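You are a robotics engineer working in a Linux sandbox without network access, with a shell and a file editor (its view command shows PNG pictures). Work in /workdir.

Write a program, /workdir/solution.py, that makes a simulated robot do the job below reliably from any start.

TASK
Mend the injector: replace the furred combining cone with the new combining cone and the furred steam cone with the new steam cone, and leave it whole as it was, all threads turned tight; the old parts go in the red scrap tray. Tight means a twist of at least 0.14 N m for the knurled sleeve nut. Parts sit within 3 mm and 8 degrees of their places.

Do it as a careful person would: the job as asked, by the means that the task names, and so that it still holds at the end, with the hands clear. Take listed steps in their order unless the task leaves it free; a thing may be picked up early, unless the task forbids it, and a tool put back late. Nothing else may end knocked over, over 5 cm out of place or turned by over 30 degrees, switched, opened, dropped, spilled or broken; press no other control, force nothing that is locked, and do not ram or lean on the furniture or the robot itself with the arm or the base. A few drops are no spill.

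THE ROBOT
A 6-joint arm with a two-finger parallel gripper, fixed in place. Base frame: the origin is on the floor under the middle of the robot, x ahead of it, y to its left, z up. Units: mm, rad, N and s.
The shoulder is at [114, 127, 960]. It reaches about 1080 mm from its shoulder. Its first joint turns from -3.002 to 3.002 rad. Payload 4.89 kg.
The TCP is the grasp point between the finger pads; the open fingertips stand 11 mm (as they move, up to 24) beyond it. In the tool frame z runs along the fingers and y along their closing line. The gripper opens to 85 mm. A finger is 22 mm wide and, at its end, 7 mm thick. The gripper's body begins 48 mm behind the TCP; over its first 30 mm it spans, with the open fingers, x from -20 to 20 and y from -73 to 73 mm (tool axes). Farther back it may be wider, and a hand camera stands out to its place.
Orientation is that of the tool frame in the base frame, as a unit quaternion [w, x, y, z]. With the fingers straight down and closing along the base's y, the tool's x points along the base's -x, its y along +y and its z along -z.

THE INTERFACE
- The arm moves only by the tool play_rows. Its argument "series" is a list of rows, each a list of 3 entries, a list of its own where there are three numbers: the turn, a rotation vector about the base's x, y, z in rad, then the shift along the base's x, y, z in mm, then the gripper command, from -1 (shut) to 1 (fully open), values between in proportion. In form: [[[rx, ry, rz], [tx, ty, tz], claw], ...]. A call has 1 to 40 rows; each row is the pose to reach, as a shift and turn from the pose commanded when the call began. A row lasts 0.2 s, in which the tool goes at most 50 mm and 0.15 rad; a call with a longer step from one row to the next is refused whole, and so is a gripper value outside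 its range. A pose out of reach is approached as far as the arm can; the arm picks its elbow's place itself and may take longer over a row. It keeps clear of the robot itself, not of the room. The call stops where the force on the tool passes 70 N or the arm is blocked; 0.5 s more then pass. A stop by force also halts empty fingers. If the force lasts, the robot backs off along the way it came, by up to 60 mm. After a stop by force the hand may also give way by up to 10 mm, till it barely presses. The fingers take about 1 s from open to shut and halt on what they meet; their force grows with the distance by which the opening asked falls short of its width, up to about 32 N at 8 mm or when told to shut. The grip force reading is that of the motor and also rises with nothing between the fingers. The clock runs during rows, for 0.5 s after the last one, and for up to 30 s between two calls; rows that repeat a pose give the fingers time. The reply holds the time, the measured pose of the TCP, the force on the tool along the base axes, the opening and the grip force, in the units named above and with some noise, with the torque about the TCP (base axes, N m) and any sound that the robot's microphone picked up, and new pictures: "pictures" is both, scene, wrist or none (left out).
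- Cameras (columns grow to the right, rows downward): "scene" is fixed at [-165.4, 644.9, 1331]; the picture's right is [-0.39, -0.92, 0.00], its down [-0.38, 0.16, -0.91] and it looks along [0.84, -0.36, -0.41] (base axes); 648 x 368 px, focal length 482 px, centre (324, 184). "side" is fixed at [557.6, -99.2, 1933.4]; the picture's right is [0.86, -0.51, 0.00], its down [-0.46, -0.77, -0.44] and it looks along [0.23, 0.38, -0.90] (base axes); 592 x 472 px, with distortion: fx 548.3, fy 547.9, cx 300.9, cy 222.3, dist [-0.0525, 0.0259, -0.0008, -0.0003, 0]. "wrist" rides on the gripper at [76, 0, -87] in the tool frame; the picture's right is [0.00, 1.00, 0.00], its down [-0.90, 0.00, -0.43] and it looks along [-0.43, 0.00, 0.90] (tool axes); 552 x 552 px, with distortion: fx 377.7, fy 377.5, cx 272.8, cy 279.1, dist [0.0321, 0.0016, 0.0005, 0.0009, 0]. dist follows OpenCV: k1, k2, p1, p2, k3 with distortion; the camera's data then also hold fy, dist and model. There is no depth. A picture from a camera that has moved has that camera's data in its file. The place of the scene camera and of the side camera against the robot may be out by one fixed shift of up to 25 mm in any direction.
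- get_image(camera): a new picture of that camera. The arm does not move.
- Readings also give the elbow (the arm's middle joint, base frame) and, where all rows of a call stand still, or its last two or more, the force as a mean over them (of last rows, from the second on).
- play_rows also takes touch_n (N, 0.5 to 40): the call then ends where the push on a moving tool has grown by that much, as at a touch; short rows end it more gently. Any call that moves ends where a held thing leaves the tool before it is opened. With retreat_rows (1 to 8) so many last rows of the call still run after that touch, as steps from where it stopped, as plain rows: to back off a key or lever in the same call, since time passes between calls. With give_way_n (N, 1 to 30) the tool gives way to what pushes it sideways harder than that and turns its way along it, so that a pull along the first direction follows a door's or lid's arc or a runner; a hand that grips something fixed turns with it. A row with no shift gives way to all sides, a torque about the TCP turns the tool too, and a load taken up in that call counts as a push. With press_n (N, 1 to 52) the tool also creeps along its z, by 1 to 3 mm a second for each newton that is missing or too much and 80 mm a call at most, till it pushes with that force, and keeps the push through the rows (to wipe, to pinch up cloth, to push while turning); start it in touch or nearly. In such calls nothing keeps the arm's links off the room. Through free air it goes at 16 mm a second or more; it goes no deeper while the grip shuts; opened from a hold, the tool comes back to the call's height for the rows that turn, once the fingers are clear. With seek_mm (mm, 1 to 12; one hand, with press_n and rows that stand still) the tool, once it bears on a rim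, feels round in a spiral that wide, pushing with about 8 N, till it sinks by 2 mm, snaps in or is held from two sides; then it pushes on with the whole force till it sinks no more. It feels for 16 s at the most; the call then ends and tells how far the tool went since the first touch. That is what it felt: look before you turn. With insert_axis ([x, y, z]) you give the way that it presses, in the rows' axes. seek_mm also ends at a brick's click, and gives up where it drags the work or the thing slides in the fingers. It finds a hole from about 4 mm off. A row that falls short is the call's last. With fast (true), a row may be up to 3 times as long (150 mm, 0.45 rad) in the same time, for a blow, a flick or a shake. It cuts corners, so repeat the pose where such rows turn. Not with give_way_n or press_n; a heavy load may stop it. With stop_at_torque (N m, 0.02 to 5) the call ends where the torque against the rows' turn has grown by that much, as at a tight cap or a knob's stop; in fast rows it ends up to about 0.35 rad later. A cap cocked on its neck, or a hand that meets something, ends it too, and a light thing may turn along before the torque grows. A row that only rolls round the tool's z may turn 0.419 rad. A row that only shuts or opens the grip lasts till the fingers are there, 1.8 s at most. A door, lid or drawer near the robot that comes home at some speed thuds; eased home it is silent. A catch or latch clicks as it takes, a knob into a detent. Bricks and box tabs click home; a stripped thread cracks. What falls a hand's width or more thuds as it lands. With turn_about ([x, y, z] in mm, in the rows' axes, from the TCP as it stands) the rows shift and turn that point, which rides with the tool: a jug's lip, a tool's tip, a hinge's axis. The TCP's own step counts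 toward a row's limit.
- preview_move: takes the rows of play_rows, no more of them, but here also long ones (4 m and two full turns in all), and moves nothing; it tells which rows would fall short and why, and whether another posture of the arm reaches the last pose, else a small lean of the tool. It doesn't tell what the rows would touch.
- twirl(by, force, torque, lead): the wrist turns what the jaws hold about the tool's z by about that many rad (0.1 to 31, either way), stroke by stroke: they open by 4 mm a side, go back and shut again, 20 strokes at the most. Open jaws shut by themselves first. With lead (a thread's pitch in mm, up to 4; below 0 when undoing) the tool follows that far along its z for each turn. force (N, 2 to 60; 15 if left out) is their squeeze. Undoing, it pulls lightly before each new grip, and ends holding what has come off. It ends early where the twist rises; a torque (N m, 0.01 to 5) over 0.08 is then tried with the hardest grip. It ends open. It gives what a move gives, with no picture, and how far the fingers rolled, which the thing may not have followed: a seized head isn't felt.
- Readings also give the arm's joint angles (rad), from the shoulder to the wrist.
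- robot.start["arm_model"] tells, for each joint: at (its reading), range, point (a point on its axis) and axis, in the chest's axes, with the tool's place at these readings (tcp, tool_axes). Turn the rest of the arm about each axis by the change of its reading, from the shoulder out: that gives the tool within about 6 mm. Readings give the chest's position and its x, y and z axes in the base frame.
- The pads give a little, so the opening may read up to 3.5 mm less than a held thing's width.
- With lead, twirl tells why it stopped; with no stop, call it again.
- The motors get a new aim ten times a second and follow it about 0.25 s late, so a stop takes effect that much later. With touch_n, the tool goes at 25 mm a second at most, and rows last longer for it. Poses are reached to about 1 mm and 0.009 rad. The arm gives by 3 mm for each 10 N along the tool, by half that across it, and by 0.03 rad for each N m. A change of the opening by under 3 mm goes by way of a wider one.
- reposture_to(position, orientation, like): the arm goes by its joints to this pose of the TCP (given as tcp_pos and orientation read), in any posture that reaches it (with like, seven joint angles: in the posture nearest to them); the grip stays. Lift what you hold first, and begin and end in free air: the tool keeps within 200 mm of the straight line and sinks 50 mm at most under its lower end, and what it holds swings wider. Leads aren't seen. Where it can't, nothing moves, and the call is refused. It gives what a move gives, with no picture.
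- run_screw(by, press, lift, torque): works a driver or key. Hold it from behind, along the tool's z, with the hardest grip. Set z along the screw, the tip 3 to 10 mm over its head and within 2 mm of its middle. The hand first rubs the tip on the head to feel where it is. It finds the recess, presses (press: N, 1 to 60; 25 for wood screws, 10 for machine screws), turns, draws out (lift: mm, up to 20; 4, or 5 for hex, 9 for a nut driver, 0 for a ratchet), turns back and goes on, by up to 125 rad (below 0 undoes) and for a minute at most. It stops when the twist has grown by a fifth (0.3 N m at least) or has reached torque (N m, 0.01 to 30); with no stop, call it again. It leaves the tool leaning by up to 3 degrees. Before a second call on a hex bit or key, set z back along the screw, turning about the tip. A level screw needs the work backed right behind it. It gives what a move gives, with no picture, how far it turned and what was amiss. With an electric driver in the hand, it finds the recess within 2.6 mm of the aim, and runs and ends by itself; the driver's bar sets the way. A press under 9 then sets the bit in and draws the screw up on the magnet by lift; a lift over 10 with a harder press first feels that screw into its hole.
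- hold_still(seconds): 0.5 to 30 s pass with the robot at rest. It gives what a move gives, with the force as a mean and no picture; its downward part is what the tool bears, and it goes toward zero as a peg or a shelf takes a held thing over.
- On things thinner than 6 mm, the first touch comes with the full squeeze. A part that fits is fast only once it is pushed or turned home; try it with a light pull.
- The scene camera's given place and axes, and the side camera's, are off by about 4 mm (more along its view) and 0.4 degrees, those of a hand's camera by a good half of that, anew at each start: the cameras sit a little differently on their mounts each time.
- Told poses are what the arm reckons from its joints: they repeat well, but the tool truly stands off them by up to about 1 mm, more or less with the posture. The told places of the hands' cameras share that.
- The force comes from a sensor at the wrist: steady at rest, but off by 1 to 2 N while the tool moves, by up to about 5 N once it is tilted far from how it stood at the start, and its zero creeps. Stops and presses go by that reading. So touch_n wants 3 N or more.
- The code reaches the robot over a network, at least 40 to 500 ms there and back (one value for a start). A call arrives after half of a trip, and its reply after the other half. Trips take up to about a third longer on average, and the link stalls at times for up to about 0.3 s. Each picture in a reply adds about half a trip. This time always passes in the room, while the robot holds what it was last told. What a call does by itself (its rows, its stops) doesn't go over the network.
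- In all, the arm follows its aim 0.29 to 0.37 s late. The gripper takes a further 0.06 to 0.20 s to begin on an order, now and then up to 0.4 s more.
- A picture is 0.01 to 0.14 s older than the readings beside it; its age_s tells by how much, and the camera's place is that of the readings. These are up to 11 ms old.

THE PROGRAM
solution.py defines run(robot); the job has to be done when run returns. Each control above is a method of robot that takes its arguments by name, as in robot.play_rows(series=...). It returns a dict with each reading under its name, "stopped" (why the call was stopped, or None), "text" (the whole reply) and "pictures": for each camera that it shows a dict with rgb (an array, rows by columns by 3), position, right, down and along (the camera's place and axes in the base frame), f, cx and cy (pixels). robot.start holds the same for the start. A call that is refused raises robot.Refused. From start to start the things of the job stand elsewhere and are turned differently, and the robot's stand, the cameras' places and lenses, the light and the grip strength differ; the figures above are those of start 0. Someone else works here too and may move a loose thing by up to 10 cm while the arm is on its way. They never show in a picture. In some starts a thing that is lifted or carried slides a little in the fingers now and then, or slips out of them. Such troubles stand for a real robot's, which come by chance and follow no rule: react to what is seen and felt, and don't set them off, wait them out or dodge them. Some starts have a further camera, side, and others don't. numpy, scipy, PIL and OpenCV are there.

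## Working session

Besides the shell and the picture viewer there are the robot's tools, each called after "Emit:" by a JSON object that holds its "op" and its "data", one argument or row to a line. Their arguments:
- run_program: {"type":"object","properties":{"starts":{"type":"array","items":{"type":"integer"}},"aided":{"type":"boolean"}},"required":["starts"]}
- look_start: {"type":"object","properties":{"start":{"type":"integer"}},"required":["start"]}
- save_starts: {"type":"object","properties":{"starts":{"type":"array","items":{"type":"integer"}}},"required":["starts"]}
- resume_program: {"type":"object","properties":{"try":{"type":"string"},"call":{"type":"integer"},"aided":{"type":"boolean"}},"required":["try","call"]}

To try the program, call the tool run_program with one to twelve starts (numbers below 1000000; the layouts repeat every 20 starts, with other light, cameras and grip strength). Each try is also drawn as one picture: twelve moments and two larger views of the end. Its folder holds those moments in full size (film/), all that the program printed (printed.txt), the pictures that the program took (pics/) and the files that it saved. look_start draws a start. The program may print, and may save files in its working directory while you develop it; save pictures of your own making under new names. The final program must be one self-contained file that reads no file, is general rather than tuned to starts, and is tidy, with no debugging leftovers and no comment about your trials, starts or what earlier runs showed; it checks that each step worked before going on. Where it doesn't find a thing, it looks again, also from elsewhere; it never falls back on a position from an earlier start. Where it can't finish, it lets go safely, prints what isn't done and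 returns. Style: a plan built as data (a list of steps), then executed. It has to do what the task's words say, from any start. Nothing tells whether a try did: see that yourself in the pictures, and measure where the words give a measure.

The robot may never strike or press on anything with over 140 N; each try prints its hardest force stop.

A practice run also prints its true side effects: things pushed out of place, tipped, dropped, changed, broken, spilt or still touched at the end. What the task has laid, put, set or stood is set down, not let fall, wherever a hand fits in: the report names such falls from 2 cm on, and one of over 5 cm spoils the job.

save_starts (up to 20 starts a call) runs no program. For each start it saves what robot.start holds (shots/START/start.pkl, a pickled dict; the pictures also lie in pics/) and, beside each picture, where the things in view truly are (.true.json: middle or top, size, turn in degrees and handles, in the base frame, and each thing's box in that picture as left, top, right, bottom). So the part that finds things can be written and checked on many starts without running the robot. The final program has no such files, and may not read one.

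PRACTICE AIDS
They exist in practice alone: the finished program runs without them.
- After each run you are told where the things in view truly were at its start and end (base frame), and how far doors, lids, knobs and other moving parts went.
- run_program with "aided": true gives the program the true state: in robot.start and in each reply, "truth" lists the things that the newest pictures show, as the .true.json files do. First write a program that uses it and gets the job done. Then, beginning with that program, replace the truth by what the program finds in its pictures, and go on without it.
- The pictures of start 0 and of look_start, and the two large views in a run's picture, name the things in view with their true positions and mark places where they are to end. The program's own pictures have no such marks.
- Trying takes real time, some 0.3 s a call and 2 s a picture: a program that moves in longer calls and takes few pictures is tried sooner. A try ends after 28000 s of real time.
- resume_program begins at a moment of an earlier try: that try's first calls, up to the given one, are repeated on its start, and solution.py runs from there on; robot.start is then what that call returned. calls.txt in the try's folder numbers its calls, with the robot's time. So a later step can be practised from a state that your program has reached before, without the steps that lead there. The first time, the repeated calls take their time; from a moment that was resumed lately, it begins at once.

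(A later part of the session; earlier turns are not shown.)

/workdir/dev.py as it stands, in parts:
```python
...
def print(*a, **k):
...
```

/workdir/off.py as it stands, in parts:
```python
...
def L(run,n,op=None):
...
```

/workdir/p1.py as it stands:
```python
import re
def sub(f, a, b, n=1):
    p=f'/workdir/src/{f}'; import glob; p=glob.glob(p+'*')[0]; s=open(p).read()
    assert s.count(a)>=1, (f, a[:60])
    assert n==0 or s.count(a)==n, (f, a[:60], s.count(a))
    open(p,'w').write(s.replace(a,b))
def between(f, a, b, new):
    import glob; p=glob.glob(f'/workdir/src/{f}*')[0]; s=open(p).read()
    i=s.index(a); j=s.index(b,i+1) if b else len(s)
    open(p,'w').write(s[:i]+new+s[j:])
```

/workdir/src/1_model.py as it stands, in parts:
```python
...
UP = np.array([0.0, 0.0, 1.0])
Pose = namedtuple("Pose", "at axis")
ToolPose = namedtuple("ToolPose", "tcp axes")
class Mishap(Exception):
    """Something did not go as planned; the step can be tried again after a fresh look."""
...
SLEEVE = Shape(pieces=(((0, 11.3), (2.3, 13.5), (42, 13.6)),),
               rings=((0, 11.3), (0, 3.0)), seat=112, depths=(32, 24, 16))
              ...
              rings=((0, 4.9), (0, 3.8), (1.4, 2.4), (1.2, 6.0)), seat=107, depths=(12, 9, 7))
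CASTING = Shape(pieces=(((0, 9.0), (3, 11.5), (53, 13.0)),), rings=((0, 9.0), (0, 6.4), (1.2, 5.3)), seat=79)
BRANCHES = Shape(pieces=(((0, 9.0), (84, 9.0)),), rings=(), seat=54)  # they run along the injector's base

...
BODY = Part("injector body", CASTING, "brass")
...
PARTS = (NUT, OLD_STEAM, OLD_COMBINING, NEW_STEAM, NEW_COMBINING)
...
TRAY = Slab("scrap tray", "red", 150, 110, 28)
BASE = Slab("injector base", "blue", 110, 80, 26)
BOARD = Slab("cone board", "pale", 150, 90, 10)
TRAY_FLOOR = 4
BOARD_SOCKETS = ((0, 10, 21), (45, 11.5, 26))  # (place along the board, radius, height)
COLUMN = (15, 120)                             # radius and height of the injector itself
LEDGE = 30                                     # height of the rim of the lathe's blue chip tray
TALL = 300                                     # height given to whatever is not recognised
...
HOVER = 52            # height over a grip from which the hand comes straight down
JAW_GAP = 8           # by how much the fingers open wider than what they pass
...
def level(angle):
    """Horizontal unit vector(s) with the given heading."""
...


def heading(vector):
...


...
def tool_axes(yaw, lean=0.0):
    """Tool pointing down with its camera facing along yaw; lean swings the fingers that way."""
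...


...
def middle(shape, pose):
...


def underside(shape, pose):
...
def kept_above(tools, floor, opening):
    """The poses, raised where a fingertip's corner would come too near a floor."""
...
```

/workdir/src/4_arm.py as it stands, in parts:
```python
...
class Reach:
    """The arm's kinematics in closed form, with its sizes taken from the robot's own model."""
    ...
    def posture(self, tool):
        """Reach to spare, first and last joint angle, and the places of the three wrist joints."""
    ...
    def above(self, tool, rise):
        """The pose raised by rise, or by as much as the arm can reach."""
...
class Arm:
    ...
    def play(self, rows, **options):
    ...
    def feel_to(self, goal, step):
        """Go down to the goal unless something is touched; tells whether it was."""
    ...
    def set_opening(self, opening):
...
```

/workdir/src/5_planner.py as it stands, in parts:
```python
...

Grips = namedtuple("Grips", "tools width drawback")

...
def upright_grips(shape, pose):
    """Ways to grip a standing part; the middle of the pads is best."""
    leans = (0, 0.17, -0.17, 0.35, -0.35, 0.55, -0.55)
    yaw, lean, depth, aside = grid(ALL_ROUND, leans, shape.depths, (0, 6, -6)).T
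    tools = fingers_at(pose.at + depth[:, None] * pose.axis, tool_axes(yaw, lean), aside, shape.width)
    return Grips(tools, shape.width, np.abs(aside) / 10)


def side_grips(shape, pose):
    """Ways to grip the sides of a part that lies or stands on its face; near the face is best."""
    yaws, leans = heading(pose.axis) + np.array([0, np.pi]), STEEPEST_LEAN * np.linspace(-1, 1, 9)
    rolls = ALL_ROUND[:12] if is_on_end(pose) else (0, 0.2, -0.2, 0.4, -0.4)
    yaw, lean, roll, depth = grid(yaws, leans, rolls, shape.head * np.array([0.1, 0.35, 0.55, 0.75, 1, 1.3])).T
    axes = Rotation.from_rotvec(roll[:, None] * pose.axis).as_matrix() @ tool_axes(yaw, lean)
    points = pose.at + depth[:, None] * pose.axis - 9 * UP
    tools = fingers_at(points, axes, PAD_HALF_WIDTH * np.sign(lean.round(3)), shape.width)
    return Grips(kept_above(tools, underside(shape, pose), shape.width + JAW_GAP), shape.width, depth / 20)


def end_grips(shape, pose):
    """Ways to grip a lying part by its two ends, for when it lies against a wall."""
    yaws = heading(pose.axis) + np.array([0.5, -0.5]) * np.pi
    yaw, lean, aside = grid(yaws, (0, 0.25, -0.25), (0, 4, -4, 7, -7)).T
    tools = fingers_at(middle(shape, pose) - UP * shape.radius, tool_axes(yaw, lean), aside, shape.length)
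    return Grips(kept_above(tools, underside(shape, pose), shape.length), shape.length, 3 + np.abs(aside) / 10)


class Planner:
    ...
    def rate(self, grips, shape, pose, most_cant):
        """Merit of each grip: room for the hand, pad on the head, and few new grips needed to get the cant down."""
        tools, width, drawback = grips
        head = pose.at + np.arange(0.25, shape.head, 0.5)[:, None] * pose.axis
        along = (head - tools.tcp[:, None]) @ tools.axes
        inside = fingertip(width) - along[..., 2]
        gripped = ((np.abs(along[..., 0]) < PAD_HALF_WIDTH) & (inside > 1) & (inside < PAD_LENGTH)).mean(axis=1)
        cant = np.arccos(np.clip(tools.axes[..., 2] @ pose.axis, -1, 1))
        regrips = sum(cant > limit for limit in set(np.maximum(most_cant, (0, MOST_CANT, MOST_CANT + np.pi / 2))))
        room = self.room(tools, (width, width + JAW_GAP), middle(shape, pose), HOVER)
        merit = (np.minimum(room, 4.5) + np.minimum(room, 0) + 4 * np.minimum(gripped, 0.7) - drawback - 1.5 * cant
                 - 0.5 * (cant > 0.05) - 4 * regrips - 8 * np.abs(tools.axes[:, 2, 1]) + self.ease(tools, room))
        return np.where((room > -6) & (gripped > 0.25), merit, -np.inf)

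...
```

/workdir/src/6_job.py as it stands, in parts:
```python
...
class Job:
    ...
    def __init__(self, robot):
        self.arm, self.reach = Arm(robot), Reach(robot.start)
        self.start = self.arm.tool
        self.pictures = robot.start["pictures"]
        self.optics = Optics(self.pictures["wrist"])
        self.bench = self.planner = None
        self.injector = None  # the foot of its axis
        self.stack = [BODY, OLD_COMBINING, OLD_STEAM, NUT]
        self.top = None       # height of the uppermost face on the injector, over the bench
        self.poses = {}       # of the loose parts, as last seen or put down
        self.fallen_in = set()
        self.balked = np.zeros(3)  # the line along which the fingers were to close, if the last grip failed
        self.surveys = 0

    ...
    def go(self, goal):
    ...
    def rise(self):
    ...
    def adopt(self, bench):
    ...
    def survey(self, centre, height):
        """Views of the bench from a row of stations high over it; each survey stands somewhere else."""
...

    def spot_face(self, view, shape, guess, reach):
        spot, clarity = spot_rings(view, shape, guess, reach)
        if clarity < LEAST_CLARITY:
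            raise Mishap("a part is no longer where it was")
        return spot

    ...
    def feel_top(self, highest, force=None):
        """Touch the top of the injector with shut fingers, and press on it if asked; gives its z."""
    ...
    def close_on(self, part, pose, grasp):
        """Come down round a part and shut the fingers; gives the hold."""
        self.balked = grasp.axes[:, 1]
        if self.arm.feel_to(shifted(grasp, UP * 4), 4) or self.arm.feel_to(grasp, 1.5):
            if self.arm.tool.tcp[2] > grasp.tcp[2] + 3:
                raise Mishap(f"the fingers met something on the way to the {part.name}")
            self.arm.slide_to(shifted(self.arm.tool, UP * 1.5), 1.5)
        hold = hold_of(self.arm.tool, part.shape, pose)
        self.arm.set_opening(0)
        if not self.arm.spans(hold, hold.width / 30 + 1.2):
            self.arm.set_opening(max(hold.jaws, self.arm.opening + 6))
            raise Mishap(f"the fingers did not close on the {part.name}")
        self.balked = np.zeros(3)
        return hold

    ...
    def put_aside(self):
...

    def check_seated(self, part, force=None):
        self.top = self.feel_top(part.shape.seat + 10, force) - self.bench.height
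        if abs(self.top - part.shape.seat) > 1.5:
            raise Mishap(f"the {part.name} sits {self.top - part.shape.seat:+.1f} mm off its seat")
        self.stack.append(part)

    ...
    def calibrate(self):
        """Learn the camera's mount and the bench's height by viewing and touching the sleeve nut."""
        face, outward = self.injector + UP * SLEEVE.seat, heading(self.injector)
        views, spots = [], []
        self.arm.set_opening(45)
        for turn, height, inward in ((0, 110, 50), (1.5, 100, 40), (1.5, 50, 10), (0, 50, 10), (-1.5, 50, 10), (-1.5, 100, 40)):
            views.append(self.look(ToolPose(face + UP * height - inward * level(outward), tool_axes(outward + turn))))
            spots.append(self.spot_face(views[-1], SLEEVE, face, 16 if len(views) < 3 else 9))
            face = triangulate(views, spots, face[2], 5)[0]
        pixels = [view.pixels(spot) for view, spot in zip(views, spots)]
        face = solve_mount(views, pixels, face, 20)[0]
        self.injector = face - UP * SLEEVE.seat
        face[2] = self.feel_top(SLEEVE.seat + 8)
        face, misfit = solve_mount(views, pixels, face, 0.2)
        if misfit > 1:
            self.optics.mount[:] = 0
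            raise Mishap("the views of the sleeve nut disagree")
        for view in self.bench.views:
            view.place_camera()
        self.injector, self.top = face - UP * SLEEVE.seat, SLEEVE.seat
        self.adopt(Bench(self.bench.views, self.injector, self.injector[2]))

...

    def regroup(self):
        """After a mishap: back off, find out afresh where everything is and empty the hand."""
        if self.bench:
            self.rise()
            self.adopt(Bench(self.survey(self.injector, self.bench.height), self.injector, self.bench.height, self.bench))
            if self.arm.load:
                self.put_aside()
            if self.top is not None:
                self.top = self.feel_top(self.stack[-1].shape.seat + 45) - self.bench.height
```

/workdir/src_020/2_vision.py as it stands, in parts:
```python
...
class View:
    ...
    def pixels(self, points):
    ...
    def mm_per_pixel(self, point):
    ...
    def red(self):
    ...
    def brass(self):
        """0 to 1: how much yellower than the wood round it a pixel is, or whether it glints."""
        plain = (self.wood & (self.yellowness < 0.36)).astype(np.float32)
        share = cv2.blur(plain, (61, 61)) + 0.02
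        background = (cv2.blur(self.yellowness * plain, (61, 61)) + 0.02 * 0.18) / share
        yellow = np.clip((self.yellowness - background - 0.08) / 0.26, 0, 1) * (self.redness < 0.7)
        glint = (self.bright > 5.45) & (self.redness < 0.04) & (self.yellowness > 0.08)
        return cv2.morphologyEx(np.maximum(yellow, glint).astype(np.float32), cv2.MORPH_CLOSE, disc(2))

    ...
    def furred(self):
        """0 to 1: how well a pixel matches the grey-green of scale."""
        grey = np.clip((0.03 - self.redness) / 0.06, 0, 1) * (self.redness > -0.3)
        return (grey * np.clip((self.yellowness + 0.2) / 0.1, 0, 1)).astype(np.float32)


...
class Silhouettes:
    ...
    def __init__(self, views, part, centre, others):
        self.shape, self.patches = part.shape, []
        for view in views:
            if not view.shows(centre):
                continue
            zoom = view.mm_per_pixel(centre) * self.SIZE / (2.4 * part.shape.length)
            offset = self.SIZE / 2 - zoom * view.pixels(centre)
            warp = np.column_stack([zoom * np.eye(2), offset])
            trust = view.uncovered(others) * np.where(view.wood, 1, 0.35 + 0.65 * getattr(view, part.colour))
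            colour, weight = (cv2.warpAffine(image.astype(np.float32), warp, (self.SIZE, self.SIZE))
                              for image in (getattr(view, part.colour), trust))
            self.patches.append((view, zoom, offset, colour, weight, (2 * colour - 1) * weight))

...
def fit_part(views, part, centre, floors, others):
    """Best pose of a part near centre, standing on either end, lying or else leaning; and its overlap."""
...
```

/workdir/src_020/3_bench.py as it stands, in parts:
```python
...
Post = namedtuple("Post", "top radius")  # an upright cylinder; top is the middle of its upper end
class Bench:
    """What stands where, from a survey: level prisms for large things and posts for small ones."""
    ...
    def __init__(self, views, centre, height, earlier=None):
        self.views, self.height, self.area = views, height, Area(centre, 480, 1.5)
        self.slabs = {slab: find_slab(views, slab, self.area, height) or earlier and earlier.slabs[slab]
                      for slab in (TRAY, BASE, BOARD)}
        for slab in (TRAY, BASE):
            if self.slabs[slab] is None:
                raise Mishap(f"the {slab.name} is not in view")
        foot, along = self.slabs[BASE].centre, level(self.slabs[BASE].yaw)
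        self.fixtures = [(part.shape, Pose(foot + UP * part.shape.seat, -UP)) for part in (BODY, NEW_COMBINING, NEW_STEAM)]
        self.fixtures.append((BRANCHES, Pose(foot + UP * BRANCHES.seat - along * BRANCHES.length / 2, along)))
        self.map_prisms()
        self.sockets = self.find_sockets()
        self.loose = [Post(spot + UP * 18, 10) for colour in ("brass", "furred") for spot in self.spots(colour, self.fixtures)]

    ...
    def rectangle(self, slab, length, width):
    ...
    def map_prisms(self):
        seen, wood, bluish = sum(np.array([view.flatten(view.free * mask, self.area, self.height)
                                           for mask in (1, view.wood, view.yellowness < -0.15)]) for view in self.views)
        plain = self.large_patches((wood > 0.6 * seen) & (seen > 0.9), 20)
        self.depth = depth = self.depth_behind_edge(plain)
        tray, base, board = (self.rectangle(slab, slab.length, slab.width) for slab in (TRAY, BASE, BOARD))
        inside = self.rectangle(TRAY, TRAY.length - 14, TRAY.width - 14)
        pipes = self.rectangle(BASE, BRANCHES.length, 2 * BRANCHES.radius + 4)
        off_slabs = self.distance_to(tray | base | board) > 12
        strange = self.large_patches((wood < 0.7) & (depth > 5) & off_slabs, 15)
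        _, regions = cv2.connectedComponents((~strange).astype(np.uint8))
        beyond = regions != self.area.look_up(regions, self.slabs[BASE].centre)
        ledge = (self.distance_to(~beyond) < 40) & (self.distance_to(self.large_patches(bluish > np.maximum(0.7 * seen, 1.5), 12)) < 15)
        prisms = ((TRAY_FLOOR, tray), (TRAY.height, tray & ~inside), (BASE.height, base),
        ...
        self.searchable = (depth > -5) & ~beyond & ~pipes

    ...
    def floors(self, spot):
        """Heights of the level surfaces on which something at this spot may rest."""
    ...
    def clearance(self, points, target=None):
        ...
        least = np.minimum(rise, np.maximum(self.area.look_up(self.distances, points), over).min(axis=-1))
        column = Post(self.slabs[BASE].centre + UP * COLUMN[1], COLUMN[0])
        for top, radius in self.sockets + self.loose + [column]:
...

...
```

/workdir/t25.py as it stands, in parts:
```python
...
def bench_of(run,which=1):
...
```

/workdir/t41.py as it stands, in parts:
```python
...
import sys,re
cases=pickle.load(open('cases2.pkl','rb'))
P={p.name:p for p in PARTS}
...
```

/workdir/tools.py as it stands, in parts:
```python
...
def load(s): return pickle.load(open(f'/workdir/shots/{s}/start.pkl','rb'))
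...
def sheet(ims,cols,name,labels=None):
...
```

View /workdir/viz/a.png

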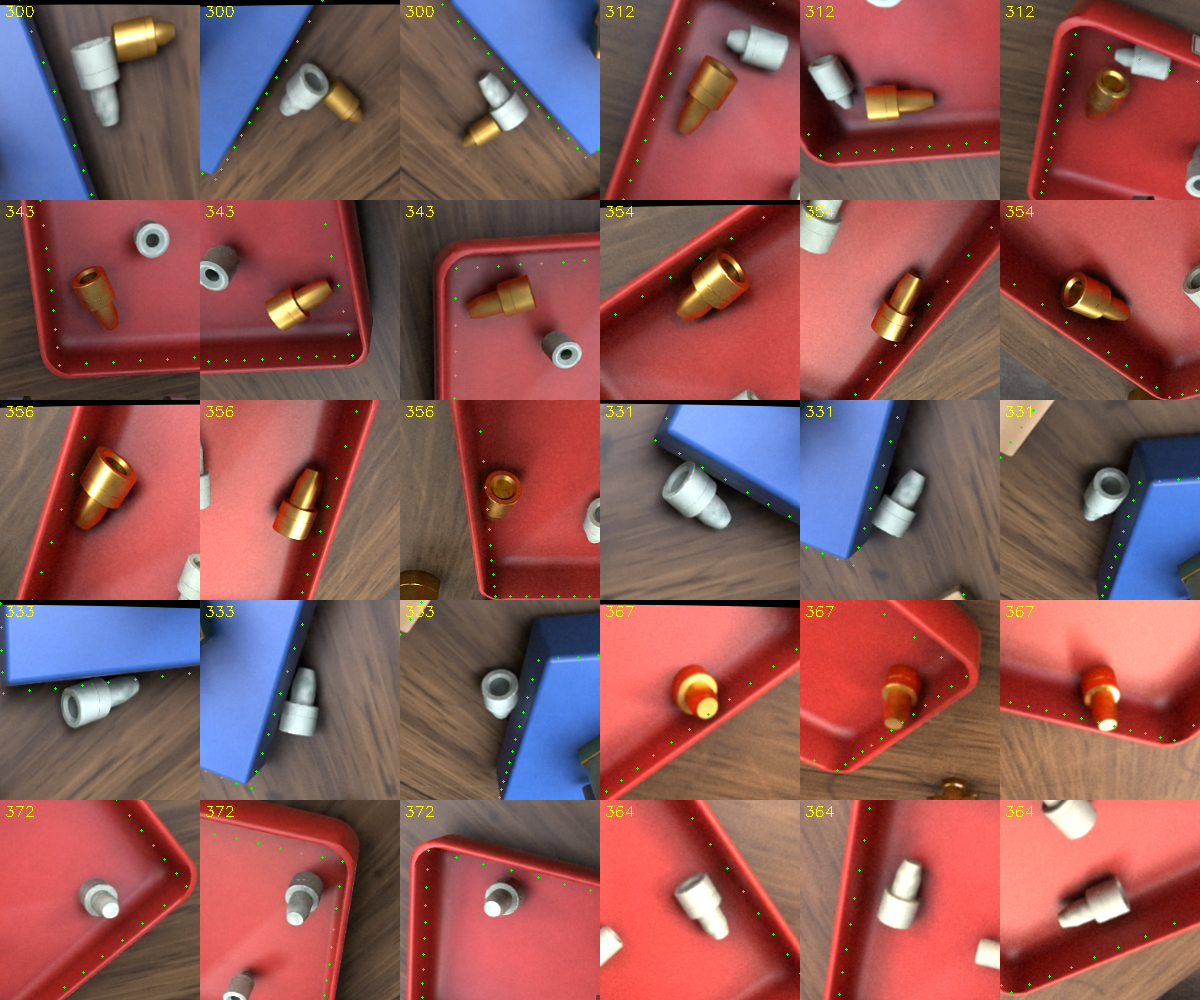

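```bash
cd /workdir && grep -A12 "room .*w\(28\|22\|42\))" runs/021_*/log.txt | grep -v "spot_rings\|last_look\|regroup\|survey" | sed 's/runs.021_start//; s/log.txt//; s/||.*//; s/the force on the tool changed.*/touch/' | cut -c1-190 | head -70
```

```text
32/:   . room [3.3] Hold([ -7.   -11.    19.73],90.0deg,w22)
32/-163 t363 play1  <[662.7 516.8 941.2] yaw-60 tilt0> roll1.59 w30.0 F[-0.4, 0.1, -0.4] T0.01   
32/-164 t365 play5  <[596.4 524.  938.2] yaw-32 tilt0> roll1.16 w30.0 F[0.1, 0.3, -0.6] T0.01   
32/-165 t369 play14 {'touch_n': 4} <[597.7 524.  889.4] yaw-32 tilt0> roll1.16 w30.0 F[-0.3, -0.1, -0.5] T0.01   
32/-166 t370 play4 {'touch_n': 4} <[596.9 524.1 885.9] yaw-33 tilt0> roll1.17 w30.0 F[-0.2, 0.4, -0.4] T0.02   
32/-167 t372 play1  <[596.9 524.1 885.8] yaw-33 tilt0> roll1.17 w22.0 F[-0.2, 0.3, -0.5] T0.02   
32/-168 t374 play8  <[596.5 523.9 938. ] yaw-33 tilt0> roll1.17 w22.0 F[-0.4, 0.0, -1.2] T-0.02   
32/-   . placement (, ([466.06 740.34 864.08], [473.51 753.36 864.08], [458.62 727.32 864.08], [417.44 768.12 864.08], [424.88 781.15 864.08], [410.   755.1  864.08], [441.75 754.23 864.08])
32/-   . carry rows 17 top 1040.0
32/-169 t378 play17  <[462.6 746.7 941.2] yaw-60 tilt0> roll1.96 w22.0 F[-0.2, -0.3, -0.5] T0.01   
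32/-   . TRUE HOLD middle [-8.   0.4 19.4] believed [-7.1  0.  19.8] tilt 90 believed 90
32/-170 t379 play1 {'pictures': 'wrist'} <[462.6 746.7 941.4] yaw-60 tilt0> roll1.96 w22.0 F[-0.3, -0.3, -0.6] T0.01   
--
32/:   . room [-3.] Hold([-7.26 14.   22.86],90.0deg,w28)
32/-215 t482 play1  <[652.6 584.3 953.5] yaw90 tilt32> roll-1.02 w36.0 F[-0.8, 0.8, 0.3] T-0.03   
32/-216 t487 play17  <[612.  599.9 939.6] yaw-184 tilt14> roll-2.47 w36.0 F[-0.4, -0.1, -0.7] T-0.01   
32/-217 t490 play14 {'touch_n': 4} <[612.9 600.5 891.6] yaw-184 tilt14> roll-2.47 w36.0 F[-0.3, 0.1, -0.6] T0.0   
32/-218 t492 play4 {'touch_n': 4} <[612.8 600.4 887.6] yaw-184 tilt14> roll-2.47 w36.0 F[-0.5, -0.2, -0.1] T-0.01   
32/-219 t493 play1  <[614.3 600.3 892. ] yaw-184 tilt14> roll-2.47 w13.6 F[1.8, -1.9, 7.9] T-0.01   
32/-220 t495 play1  <[614.4 600.3 892.2] yaw-184 tilt14> roll-2.47 w36.0 F[-0.7, -0.3, -0.8] T-0.03   
32/-PRINT put the furred combining cone in the scrap tray: the fingers did not close on the furred combining cone
32/-221 t498 play8  <[612.7 600.7 939. ] yaw-184 tilt14> roll-2.47 w36.0 F[-0.5, -0.3, -0.6] T-0.04   
32/-222 t499 play1  <[612.6 600.8 939. ] yaw-184 tilt14> roll-2.47 w0.0 F[-0.6, -0.3, -0.7] T-0.04   
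--
32/:   . room [-4.06] Hold([-7.26 14.   22.86],90.0deg,w28)
32/-242 t549 play1  <[ 591.   536.2 1000.5] yaw30 tilt32> roll0.10 w36.0 F[-1.0, 0.9, 0.2] T-0.07   
32/-243 t555 play29  <[608.5 607.6 943.3] yaw-175 tilt13> roll-2.60 w36.0 F[-0.4, -0.1, -0.4] T0.01   
32/-244 t557 play2  <[609.7 609.8 939.2] yaw-169 tilt14> roll-2.70 w36.0 F[-0.5, -0.4, -0.1] T-0.01   
32/-245 t560 play13 {'touch_n': 4} <[609.2 610.6 891.3] yaw-169 tilt14> roll-2.70 w36.0 F[-0.7, -0.1, -0.3] T0.0   
32/-246 t562 play4 {'touch_n': 4} <[609.5 609.7 887.9] yaw-169 tilt14> roll-2.70 w36.0 F[-0.1, -0.3, -0.2] T-0.02   
32/-247 t563 play1  <[611.8 609.4 892.7] yaw-169 tilt14> roll-2.70 w13.6 F[3.5, -1.5, 8.6] T0.03   
32/-248 t565 play1  <[611.9 609.4 892.7] yaw-169 tilt14> roll-2.70 w36.4 F[-0.5, -0.2, -0.3] T-0.02   
32/-PRINT put the furred combining cone in the scrap tray: the fingers did not close on the furred combining cone
32/-249 t567 play8  <[609.7 609.9 939.5] yaw-169 tilt15> roll-2.70 w36.4 F[-0.5, 0.5, -0.4] T0.0   
--
32/:   . room [-4.75] Hold([-7.26 14.   22.86],90.0deg,w28)
32/-271 t621 play1  <[648.1 590.6 957.2] yaw-270 tilt32> roll-1.02 w36.0 F[-1.2, 1.0, 0.5] T-0.08   
32/-272 t626 play20  <[609.2 616.7 939.9] yaw-164 tilt14> roll-2.78 w36.0 F[0.0, 0.0, 0.1] T0.0   
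32/-273 t629 play14 {'touch_n': 4} <[609.2 617.4 906. ] yaw-163 tilt14> roll-2.78 w36.0 F[0.2, 0.4, 0.8] T-0.01 STOP stopped in row 12: touch
32/-PRINT put the furred combining cone in the scrap tray: the fingers met something on the way to the furred combining cone
32/-274 t631 play8  <[609.4 617.6 958. ] yaw-163 tilt14> roll-2.78 w36.0 F[-0.1, -0.4, -0.4] T-0.04   
32/-275 t633 play1  <[609.4 617.6 958.1] yaw-163 tilt14> roll-2.78 w0.0 F[0.1, -0.4, -0.7] T-0.03   
32/-276 t638 play23  <[ 636.6  388.1 1194.5] yaw38 tilt1> roll-0.26 w0.0 F[-0.1, -0.5, -0.7] T-0.02   
32/-277 t640 play2  <[ 636.9  378.8 1205.2] yaw30 tilt0> roll-0.14 w0.0 F[-0.3, 0.1, -0.3] T-0.01   
32/-278 t641 play1 {'pictures': 'wrist'} <[ 636.8  378.9 1205.5] yaw30 tilt0> roll-0.14 w0.0 F[-0.4, -0.2, -0.3] T-0.01   
--
32/:   . room [-4.68] Hold([-7.26 14.   22.86],90.0deg,w28)
32/-356 t831 play1  <[626.4 554.3 953.1] yaw0 tilt0> roll0.60 w36.0 F[-0.9, -0.4, 0.3] T-0.01   
32/-357 t837 play26  <[612.9 604.5 960.9] yaw-205 tilt12> roll-2.06 w36.0 F[-0.9, -0.6, -0.5] T-0.01   
32/-358 t840 play7  <[609.7 617.1 939.4] yaw-163 tilt14> roll-2.79 w36.0 F[-0.7, -0.7, -0.2] T-0.03   
32/-359 t842 play13 {'touch_n': 4} <[608.7 617.1 906. ] yaw-163 tilt14> roll-2.79 w36.0 F[-0.6, 0.2, 0.8] T-0.01 STOP stopped in row 12: touch
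32/-PRINT put the furred combining cone in the scrap tray: the fingers met something on the way to the furred combining cone
32/-##### take the hand clear
32/-360 t845 play8  <[608.7 617.4 958.4] yaw-163 tilt14> roll-2.79 w36.0 F[-0.6, -0.1, -0.5] T-0.02   
32/-361 t852 play30  <[ 404.5  458.6 1179.6] yaw49 tilt0> roll-0.16 w36.0 F[-0.7, -0.1, 0.4] T0.0   
32/-PRINT Not done: put the furred combining cone in the scrap tray; fit the new combining cone; fit the new steam cone; screw the sleeve nut on tight; probe; take the hand clear
--
35/:   . room [4.5] Hold([ 7.   14.   18.37],90.0deg,w28)
35/-181 t395 play1  <[683.5 597.3 941.1] yaw-210 tilt0> roll-2.00 w36.0 F[-0.1, 0.4, 0.4] T-0.04   
35/-182 t398 play14  <[715.6 587.4 937.1] yaw50 tilt0> roll-0.29 w36.0 F[-0.4, 0.4, 0.3] T-0.01   
35/-183 t402 play13 {'touch_n': 4} <[715.5 587.3 889.7] yaw49 tilt0> roll-0.28 w36.0 F[0.1, 0.4, 0.5] T0.01   
35/-184 t403 play4 {'touch_n': 4} <[715.3 587.3 885.7] yaw50 tilt0> roll-0.29 w36.0 F[0.0, 0.5, 0.5] T0.0   
35/-185 t404 play1  <[715.6 587.5 886.3] yaw50 tilt0> roll-0.29 w28.8 F[-0.2, 1.0, 2.1] T-0.02   
35/-186 t407 play8  <[715.6 587.5 937.3] yaw50 tilt0> roll-0.29 w28.8 F[0.0, 0.5, -0.2] T-0.02   
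35/-   . placement (, ([502.48 546.38 864.16], [514.96 554.7  864.16], [490.   538.06 864.16], [518.01 523.08 864.16], [530.49 531.4  864.16], [505.53 514.76 864.16])) -> <[508.5 549.8 890.2
35/-   . carry rows 18 top 1100.0
35/-187 t411 play18  <[508.  549.4 942.2] yaw30 tilt0> roll0.17 w28.8 F[-0.2, 0.4, 0.3] T-0.01   
35/-   . TRUE HOLD middle [ 6.8  0.1 20.4] believed [ 6.9  0.  18.5] tilt 79 believed 90
35/-188 t412 play1 {'pictures': 'wrist'} <[508.  549.3 942.4] yaw30 tilt0> roll0.17 w28.8 F[0.2, 0.5, 0.2] T-0.01   
--
```

```bash
cd /workdir && cat > t43.py <<'E'
from off import *
import sys
cases=pickle.load(open('cases2.pkl','rb'))
ims=[];lab=[]
for k in map(int,sys.argv[1:]):
    run,ns,name,spot,t=cases[k]
    for n in ns[:2]:
        v=L(run,n); c=v.pixels(np.array(t['centre'])).astype(int); x0,y0=np.clip(c-65,0,552-130); s=np.s_[y0:y0+130,x0:x0+130]
        m=v.furred if 'furred' in name else v.brass
        g=lambda a: np.repeat(np.clip(a[s]*255,0,255).astype(np.uint8)[...,None],3,-1)
        ims+=[v.rgb[s],g(m),g((v.redness+0.2)/1.6),g((v.yellowness+0.2)/1.6)]; lab+=[k,'','','']
        hull=np.zeros((552,552),np.uint8); cv2.circle(hull,tuple(int(x) for x in c),int(5/v.mm_per_pixel(np.array(t['centre']))),1,-1); h=hull>0
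        print(k,n,name[:8],'part red',np.percentile(v.redness[h],(10,50,90)),'yel',np.percentile(v.yellowness[h],(10,50,90)),'| tray red',np.percentile(v.redness[s][v.red[s]],(5,50,95)),'yel',np.percentile(v.yellowness[s][v.red[s]],(5,50,95)))
sheet(ims,8,'a',lab)
E
python3 t43.py 372 364 298 350 367 354 322 319
```

```text
372 176 furred c part red [-0.11 -0.04 -0.02] yel [-0.    0.01  0.04] | tray red [0.54 0.78 1.28] yel [-0.09 -0.06  0.1 ]
372 178 furred c part red [-0.09 -0.04 -0.01] yel [0.01 0.04 0.07] | tray red [0.5  0.68 1.02] yel [-0.02 -0.    0.07]
364 177 furred c part red [-0.11 -0.1  -0.09] yel [0.02 0.03 0.04] | tray red [0.62 0.82 1.19] yel [-0.02  0.02  0.13]
364 179 furred c part red [-0.12 -0.09 -0.07] yel [0.03 0.04 0.07] | tray red [0.5  0.79 1.31] yel [-0.06 -0.01  0.16]
298 124 furred s part red [-0.11 -0.1  -0.07] yel [0.   0.   0.01] | tray red [0.55 0.84 1.26] yel [-0.08 -0.03  0.11]
298 126 furred s part red [-0.11 -0.1  -0.05] yel [-0.    0.    0.01] | tray red [0.78 1.08 1.17] yel [-0.    0.03  0.17]
350 128 furred s part red [-0.1  -0.09  0.03] yel [0.01 0.02 0.03] | tray red [0.5  0.69 1.23] yel [-0.05 -0.02  0.09]
350 130 furred s part red [-0.1  -0.07  0.02] yel [0.01 0.02 0.04] | tray red [0.51 0.65 1.33] yel [-0.03  0.01  0.14]
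367 252 new comb part red [0.19 0.76 1.3 ] yel [0.66 1.12 1.36] | tray red [0.46 0.68 1.31] yel [-0.04 -0.    0.15]
367 254 new comb part red [0.56 0.88 1.11] yel [1.05 1.22 1.44] | tray red [0.8  1.05 1.32] yel [0.02 0.06 0.17]
354 252 new comb part red [0.03 0.22 0.89] yel [0.38 0.61 0.73] | tray red [0.68 0.87 1.47] yel [-0.03  0.01  0.18]
354 254 new comb part red [0.16 0.36 0.99] yel [0.55 0.62 0.79] | tray red [0.42 0.53 1.36] yel [-0.02  0.    0.17]
322 240 new comb part red [-0.04  0.18  0.28] yel [0.26 0.61 0.71] | tray red [0.48 0.57 0.85] yel [-0.07 -0.05  0.07]
322 242 new comb part red [0.09 0.17 0.32] yel [0.58 0.64 0.7 ] | tray red [0.59 0.95 1.21] yel [-0.03  0.03  0.18]
319 110 sleeve n part red [-0.01  0.1   0.16] yel [0.23 0.41 0.54] | tray red [0.45 0.55 1.26] yel [-0.08 -0.06  0.15]
319 112 sleeve n part red [0.08 0.16 0.19] yel [0.51 0.6  0.69] | tray red [0.63 0.88 1.22] yel [-0.06  0.01  0.17]
```

View /workdir/viz/a.png

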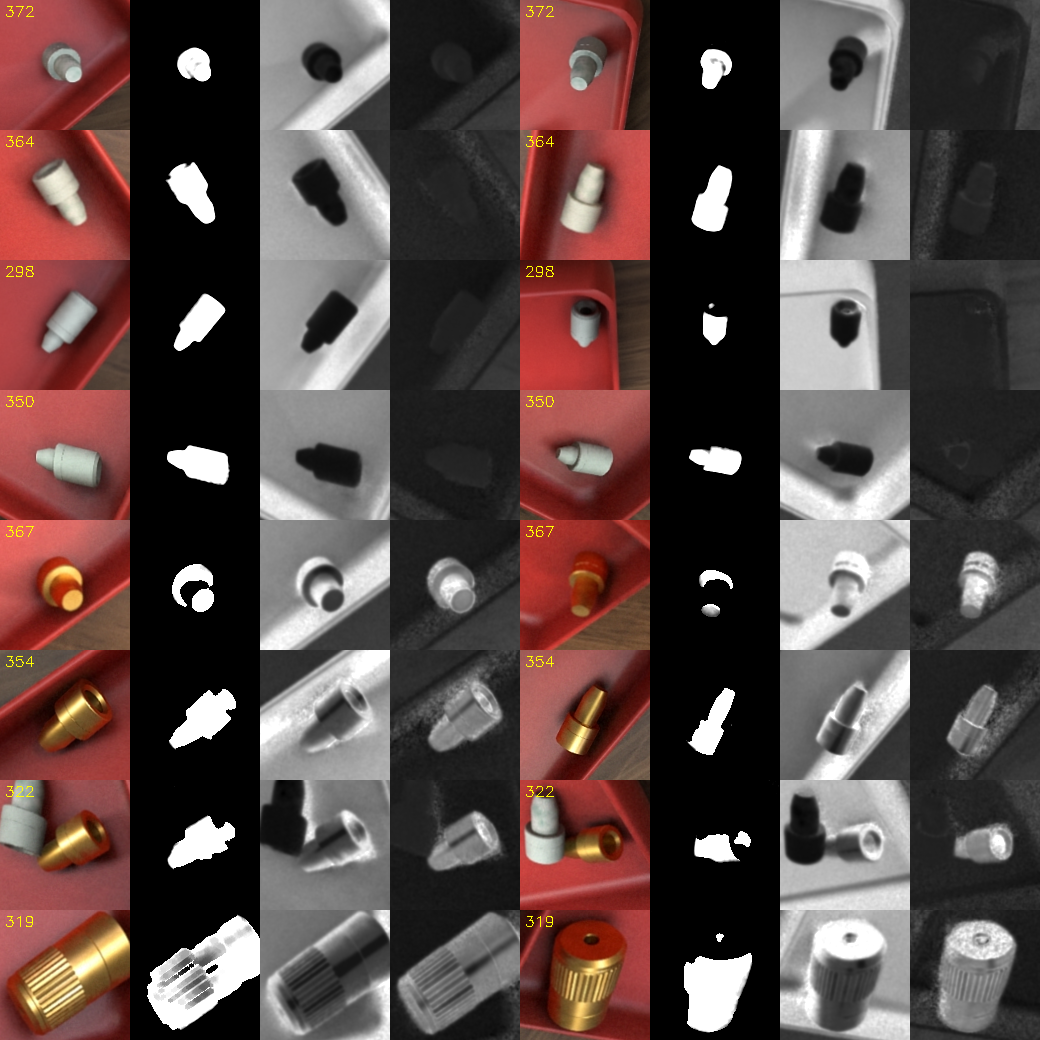

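```bash
cd /workdir && pkill -f t33.py; cat > e2.py <<'E'
from p1 import *
sub('2_', '''        yellow = np.clip((self.yellowness - background - 0.08) / 0.26, 0, 1) * (self.redness < 0.7)
''', '''        yellow = np.clip((self.yellowness - background - 0.08) / 0.26, 0, 1)
        yellow *= (self.redness < 0.7) | (self.yellowness > 0.55)
''')
sub('2_', '''        """0 to 1: how well a pixel matches the grey-green of scale."""
        grey = np.clip((0.03 - self.redness) / 0.06, 0, 1) * (self.redness > -0.3)
''', '''        """0 to 1: how well a pixel matches the grey-green of scale, which the scrap tray tints red."""
        in_tray = cv2.morphologyEx(self.red.astype(np.uint8), cv2.MORPH_CLOSE, np.ones((71, 71)), borderValue=0)
        tint = 0.26 * in_tray * (self.yellowness < 0.12)
        grey = np.clip((0.03 + tint - self.redness) / 0.06, 0, 1) * (self.redness > -0.3)
''')
sub('2_', 'np.where(view.wood, 1, 0.35', 'np.where(view.wood | view.red, 1, 0.35')
E
python3 e2.py; cat > t44.py <<'E'
from t41 import *
B={}
for k in map(int,sys.argv[1:]):
    run,ns,name,spot,t=cases[k]
    b=B[run]=B.get(run) or bench_of(run,1)
    vs=[L(run,n) for n in ns]; part=P[name]
    pose,ov=fit_part(vs,part,spot,b.floors(spot),b.fixtures)
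    riv=max(fit_part(vs,r,spot,b.floors(spot),b.fixtures)[1] for r in PARTS if r.colour==part.colour and r is not part)
    print(k,name,'ov %.2f riv %.2f'%(ov,riv),'err',middle(part.shape,pose)-t['centre'],'tilt %d/%d'%(np.degrees(np.arccos(-pose.axis[2])),t['tilt']),flush=True)
E
python3 t44.py 372 374 364 298 350 310 352 363 > o0.txt & python3 t44.py 367 354 356 322 319 312 343 226 > o1.txt; wait; cat o0.txt o1.txt
```

```text
372 furred combining cone ov 0.94 riv 0.75 err [-0.08 -0.38 -0.47] tilt 180/180
374 furred combining cone ov 0.92 riv 0.73 err [ 0.6  -0.86 -0.47] tilt 180/180
364 furred combining cone ov 0.69 riv 0.66 err [-0.8  -2.8  -0.83] tilt 90/90
298 furred steam cone ov 0.90 riv 0.66 err [-0.01 -0.29  0.06] tilt 90/92
350 furred steam cone ov 0.85 riv 0.59 err [1.15 1.43 0.19] tilt 90/92
310 furred steam cone ov 0.88 riv 0.68 err [-0.18 -0.95  0.06] tilt 90/92
352 furred combining cone ov 0.87 riv 0.69 err [ 0.78  1.19 -0.31] tilt 90/90
363 furred steam cone ov 0.89 riv 0.67 err [ 0.77 -0.81 -0.33] tilt 90/90
367 new combining cone ov 0.94 riv 0.71 err [ 0.66  1.01 -0.33] tilt 180/180
354 new combining cone ov 0.85 riv 0.68 err [1.03 0.21 0.18] tilt 75/75
356 new combining cone ov 0.89 riv 0.77 err [0.57 1.   0.18] tilt 75/75
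322 new combining cone ov 0.91 riv 0.75 err [0.23 0.39 0.06] tilt 75/75
319 sleeve nut ov 0.93 riv 0.44 err [ 0.04  0.97 -0.33] tilt 90/90
312 new combining cone ov 0.88 riv 0.81 err [ 0.18 -0.52  0.05] tilt 75/75
343 new combining cone ov 0.88 riv 0.76 err [ 0.71 -0.1   0.15] tilt 75/75
226 sleeve nut ov 0.95 riv 0.45 err [-0.91  0.04 -0.31] tilt 90/90
```

```bash
cd /workdir && cat > t45.py <<'E'
from off import *
import json
for s in range(20):
    st=load(s); R=Reach(st)
    t=None
    for f in glob.glob(f'shots/{s}/**/*.true.json',recursive=True):
        j=json.load(open(f)); j=j if isinstance(j,list) else j.get('things',j)
        for x in j:
            if isinstance(x,dict) and x.get('name')=='injector body': t=x
    if not t: print(s,None); continue
    c=np.array(t['centre'][:2]+[860.])
    print(s,c[:2],[float(R.posture(ToolPose(c+UP*h,tool_axes(heading(c)))).slack.round()) for h in (104,146,176)],end='; ')
for c in ((565,741),(713,585),(706,607)):
    c=np.array(c+(860.,)); print(c[:2],[float(R.posture(ToolPose(c+UP*h,tool_axes(heading(c)))).slack.round()) for h in (104,146,176)])
E
python3 t45.py; grep -h "\. room" runs/01[5-8]*/log.txt | awk '{print $3}' | tr -d '[]' | sort -n | head -30 | tr '\n' ' '; grep -h "\. room" runs/01[5-8]*/log.txt | wc -l
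```

```text
0 [649. 509.] [106.0, 91.0, 78.0]; 1 [675. 556.] [58.0, 43.0, 31.0]; 2 [658. 585.] [50.0, 36.0, 24.0]; 3 [600. 666.] [31.0, 17.0, 5.0]; 4 [652. 513.] [102.0, 86.0, 74.0]; 5 [588. 581.] [100.0, 85.0, 72.0]; 6 [610. 541.] [113.0, 97.0, 85.0]; 7 [634. 563.] [82.0, 67.0, 55.0]; 8 [527. 626.] [104.0, 88.0, 76.0]; 9 [664. 612.] [28.0, 14.0, 3.0]; 10 [679. 605.] [23.0, 9.0, -2.0]; 11 [598. 667.] [31.0, 17.0, 6.0]; 12 [549. 623.] [93.0, 78.0, 66.0]; 13 [666. 569.] [56.0, 41.0, 30.0]; 14 [566. 558.] [130.0, 114.0, 101.0]; 15 [719. 514.] [52.0, 37.0, 25.0]; 16 [543. 492.] [190.0, 173.0, 159.0]; 17 [689. 484.] [92.0, 77.0, 64.0]; 18 [564. 668.] [50.0, 36.0, 24.0]; 19 [595. 599.] [83.0, 68.0, 56.0]; [565. 741.] [-7.0, -21.0, -32.0]
[713. 585.] [12.0, -2.0, -13.0]
[706. 607.] [3.0, -11.0, -22.0]
-4.2 -3.98 -3.3 -1.95 -1.72 -1.5 1.66 2.1 2.2 2.87 3. 3.3 4.02 4.13 4.2 4.2 4.2 4.5 4.5 4.5 4.5 4.5 4.5 4.5 4.5 4.5 4.5 4.5 4.5 4.5 269
```

```bash
cd /workdir && cat > e3.py <<'E'
from p1 import *
# A
sub('3_', 'self.rectangle(TRAY, TRAY.length - 14, TRAY.width - 14)', 'self.rectangle(TRAY, TRAY.length - 2 * TRAY_WALL, TRAY.width - 2 * TRAY_WALL)')
sub('1_', 'TRAY_FLOOR = 4\n', 'TRAY_FLOOR = 4\nTRAY_WALL = 4.5\n')
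# C
sub('1_', 'COLUMN = (15, 120)                             # radius and height of the injector itself\n', '')
sub('3_', '''        foot, along = self.slabs[BASE].centre''', '''        self.top = earlier.top if earlier else SLEEVE.seat  # of the uppermost face on the injector, over the bench
        foot, along = self.slabs[BASE].centre''')
sub('3_', 'column = Post(self.slabs[BASE].centre + UP * COLUMN[1], COLUMN[0])', 'column = Post(self.slabs[BASE].centre + UP * (self.top + 8), SLEEVE.radius + 1.5)')
sub('6_', "        self.top = None       # height of the uppermost face on the injector, over the bench\n", "")
sub('6_', '''        self.injector, self.top = face - UP * SLEEVE.seat, SLEEVE.seat
''', '''        self.injector = face - UP * SLEEVE.seat
''')
between('6_', '    def regroup(', None, '''    def regroup(self):
        """After a mishap: back off, find out afresh where everything is and empty the hand."""
        if self.bench:
            self.map_afresh()
            if self.arm.load:
                self.put_aside()
            highest = ToolPose(self.injector + UP * (SLEEVE.seat + 34), tool_axes(heading(self.injector)))
            if self.reach.posture(highest).slack < 3:
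                self.draw_nearer()
            self.bench.top = self.feel_top(self.stack[-1].shape.seat + 45) - self.bench.height

''')
sub('6_', '''    def spot_face(''', '''    def map_afresh(self):
        self.rise()
        self.adopt(Bench(self.survey(self.injector, self.bench.height), self.injector, self.bench.height, self.bench))

    def spot_face(''')
sub('6_', '''    def check_seated(self, part, force=None):
''', '''    def draw_nearer(self):
        """Slide the injector a little towards the robot, from the very end of the arm's reach."""
        pose = Pose(self.injector + UP * CASTING.seat, -UP)
        grasp = self.planner.grasp(CASTING, pose, np.pi, np.zeros(3))
        self.arm.set_opening(CASTING.width + 2 * JAW_GAP)
        self.go(self.reach.above(grasp, HOVER))
        if self.arm.feel_to(grasp, 4):
            raise Mishap(f"the fingers met something on the way to the {BODY.name}")
        self.arm.set_opening(0)
        inward = -level(heading(self.injector - self.reach.origin))
        self.arm.play([(np.zeros(3), 4 * UP + distance * inward) for distance in range(0, 41, 4)])
        self.arm.set_opening(CASTING.width + 2 * JAW_GAP)
        self.map_afresh()

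    def check_seated(self, part, force=None):
        self.bench.top = part.shape.seat
''')
sub('6_', 'self.top', 'self.bench.top', 0)
sub('1_', '''rings=((0, 9.0), (0, 6.4), (1.2, 5.3)), seat=79)''', '''
                rings=((0, 9.0), (0, 6.4), (1.2, 5.3)), seat=79, depths=(15,))''')
sub('1_', '(53, 13.0)),), \n', '(53, 13.0)),),\n')
# B, D
sub('5_', 'Grips = namedtuple("Grips", "tools width drawback")', 'Grips = namedtuple("Grips", "tools width stretch drawback")  # stretch: how far down the part the pads are to bear')
sub('5_', 'return Grips(tools, shape.width, np.abs(aside) / 10)', 'return Grips(tools, shape.width, (0, shape.head), np.abs(aside) / 10)')
sub('5_', '''    return Grips(kept_above(tools, underside(shape, pose), shape.width + JAW_GAP), shape.width, depth / 20)''',
 '''    tools = kept_above(tools, underside(shape, pose), shape.width + JAW_GAP)
    return Grips(tools, shape.width, (0, shape.head), depth / 20)''')
sub('5_', '(0, 0.25, -0.25), (0, 4, -4, 7, -7)).T', '(0, 0.12, -0.12), np.arange(-7.5, 8, 1.5)).T')
sub('5_', '''    return Grips(kept_above(tools, underside(shape, pose), shape.length), shape.length, 3 + np.abs(aside) / 10)''',
 '''    tools = kept_above(tools, underside(shape, pose), shape.length)
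    return Grips(tools, shape.length, (shape.length, shape.length), 3 + (aside / 4) ** 2)''')
sub('5_', '''        tools, width, drawback = grips
        head = pose.at + np.arange(0.25, shape.head, 0.5)[:, None] * pose.axis
        along = (head - tools.tcp[:, None]) @ tools.axes
''', '''        tools, width, stretch, drawback = grips
        along = (pose.at + np.linspace(*stretch, 30)[:, None] * pose.axis - tools.tcp[:, None]) @ tools.axes
''')
sub('5_', '''        merit = (np.minimum(room, 4.5) + np.minimum(room, 0) + 4 * np.minimum(gripped, 0.7) - drawback - 1.5 * cant
''', '''        merit = (np.where(room > 0, np.minimum(room, 4.5), 2 * room - 6) + 4 * np.minimum(gripped, 0.7) - drawback - 1.5 * cant
''')
sub('6_', 'hold.width / 30 + 1.2', '1.8')
E
python3 e3.py && grep -n "bench.top\|COLUMN" src/*.py | cut -c1-150; sed -i 's/^    pose,ov=fit_part(vs,part,spot,b.floors(spot),b.fixtures)$/    pose,ov=fit_part(vs,part,spot,b.floors(spot),b.fixtures); b.top={NUT:107}.get(part,92 if part.shape is STEAM else 79)/' t41.py; python3 t41.py 300 312 343 354 356 331 333 367 245 289 226 322 298 309 350
```

```text
src/6_job.py:73:        face = self.injector + UP * self.bench.top
src/6_job.py:134:        return part is self.stack[-1] or self.bench.top > self.stack[-1].shape.seat + 4
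src/6_job.py:139:            return Pose(self.injector + UP * self.bench.top, -UP)
src/6_job.py:189:        self.bench.top = self.stack[-1].shape.seat
src/6_job.py:213:        if self.bench.top > SLEEVE.seat + 2 and self.arm.gives_to_pull():
src/6_job.py:295:        self.bench.top = part.shape.seat
src/6_job.py:296:        self.bench.top = self.feel_top(part.shape.seat + 10, force) - self.bench.height
src/6_job.py:297:        if abs(self.bench.top - part.shape.seat) > 1.5:
src/6_job.py:298:            raise Mishap(f"the {part.name} sits {self.bench.top - part.shape.seat:+.1f} mm off its seat")
src/6_job.py:394:            self.bench.top = self.feel_top(self.stack[-1].shape.seat + 45) - self.bench.height
300 furred combining cone ov 0.93 err [ 0.09 -0.41  0.05] gap [104.68 104.68  14.09  42.87 115.95]
    side_grips -inf -17.3 -10.5
    end_grips -10.2 -0.7 -0.7
312 new combining cone ov 0.88 err [ 0.18 -0.52  0.05] gap [-20.39  16.19  65.91  79.15 207.  ]
    side_grips -10.4 -2.1 -1.7
    end_grips -inf -7.1 -6.4
343 new combining cone ov 0.88 err [ 0.71 -0.1   0.15] gap [-26.98  21.87  86.36 115.41 172.2 ]
    side_grips -10.6 -2.1 -2.1
    end_grips -13.3 -2.1 -2.1
354 new combining cone ov 0.85 err [1.03 0.21 0.18] gap [-11.7    7.5   93.77 125.27 254.36]
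    side_grips -9.5 -2.1 -2.1
    end_grips -4.7 1.5 2.1
356 new combining cone ov 0.89 err [0.57 1.   0.18] gap [ -9.89   5.4   86.88 118.38 246.86]
    side_grips -11.0 -2.1 -2.1
    end_grips -14.8 -3.0 -3.0
331 furred combining cone ov 0.88 err [-1.1   0.46  0.07] gap [136.95 136.95   6.    34.5   52.14]
    side_grips -inf -74.8 -12.0
    end_grips -18.5 -3.0 -3.0
333 furred combining cone ov 0.90 err [-1.11  0.54  0.07] gap [128.22 128.22   4.8   34.48  60.  ]
    side_grips -inf -32.6 -12.0
    end_grips -inf -6.0 -5.5
367 new combining cone ov 0.94 err [ 0.66  1.01 -0.33] gap [-11.99   7.5  206.57 235.91 386.66]
    side_grips -11.8 -1.5 -1.5
    end_grips -17.5 -3.0 -1.5
245 furred steam cone ov 0.90 err [ 0.57  0.04 -0.03] gap [160.47 160.47  81.82 114.2    9.89]
    side_grips -19.6 -4.6 0.8
    end_grips -19.3 -3.3 -3.3
289 new steam cone ov 0.90 err [ 0.48 -0.76 -0.46] gap [227.35 227.35  50.37  78.57  13.8 ]
    side_grips -17.0 -5.4 -1.5
    end_grips -0.4 4.2 4.5
226 sleeve nut ov 0.95 err [-0.91  0.04 -0.31] gap [-23.97  19.77 114.27 140.28 283.89]
    side_grips -11.5 -2.1 -2.1
    end_grips -12.2 -1.5 -0.3
322 new combining cone ov 0.91 err [0.23 0.39 0.06] gap [-34.8   30.6  158.68 187.8  298.78]
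    side_grips -0.4 0.4 2.0
    end_grips -13.0 -2.1 -2.1
298 furred steam cone ov 0.90 err [-0.01 -0.29  0.06] gap [-14.68   9.89 201.6  217.14 359.39]
    side_grips -10.7 -2.1 -2.1
    end_grips -4.1 1.5 2.1
309 furred steam cone ov 0.93 err [-0.21 -0.34  0.06] gap [-17.38  13.18  84.48  97.08 222.6 ]
    side_grips -10.4 -2.1 -2.1
    end_grips -13.3 -2.1 -1.5
350 furred steam cone ov 0.85 err [1.15 1.43 0.19] gap [-25.78  21.27 164.57 183.57 325.18]
    side_grips -10.3 -2.1 4.5
    end_grips -13.5 -2.1 -2.1
```

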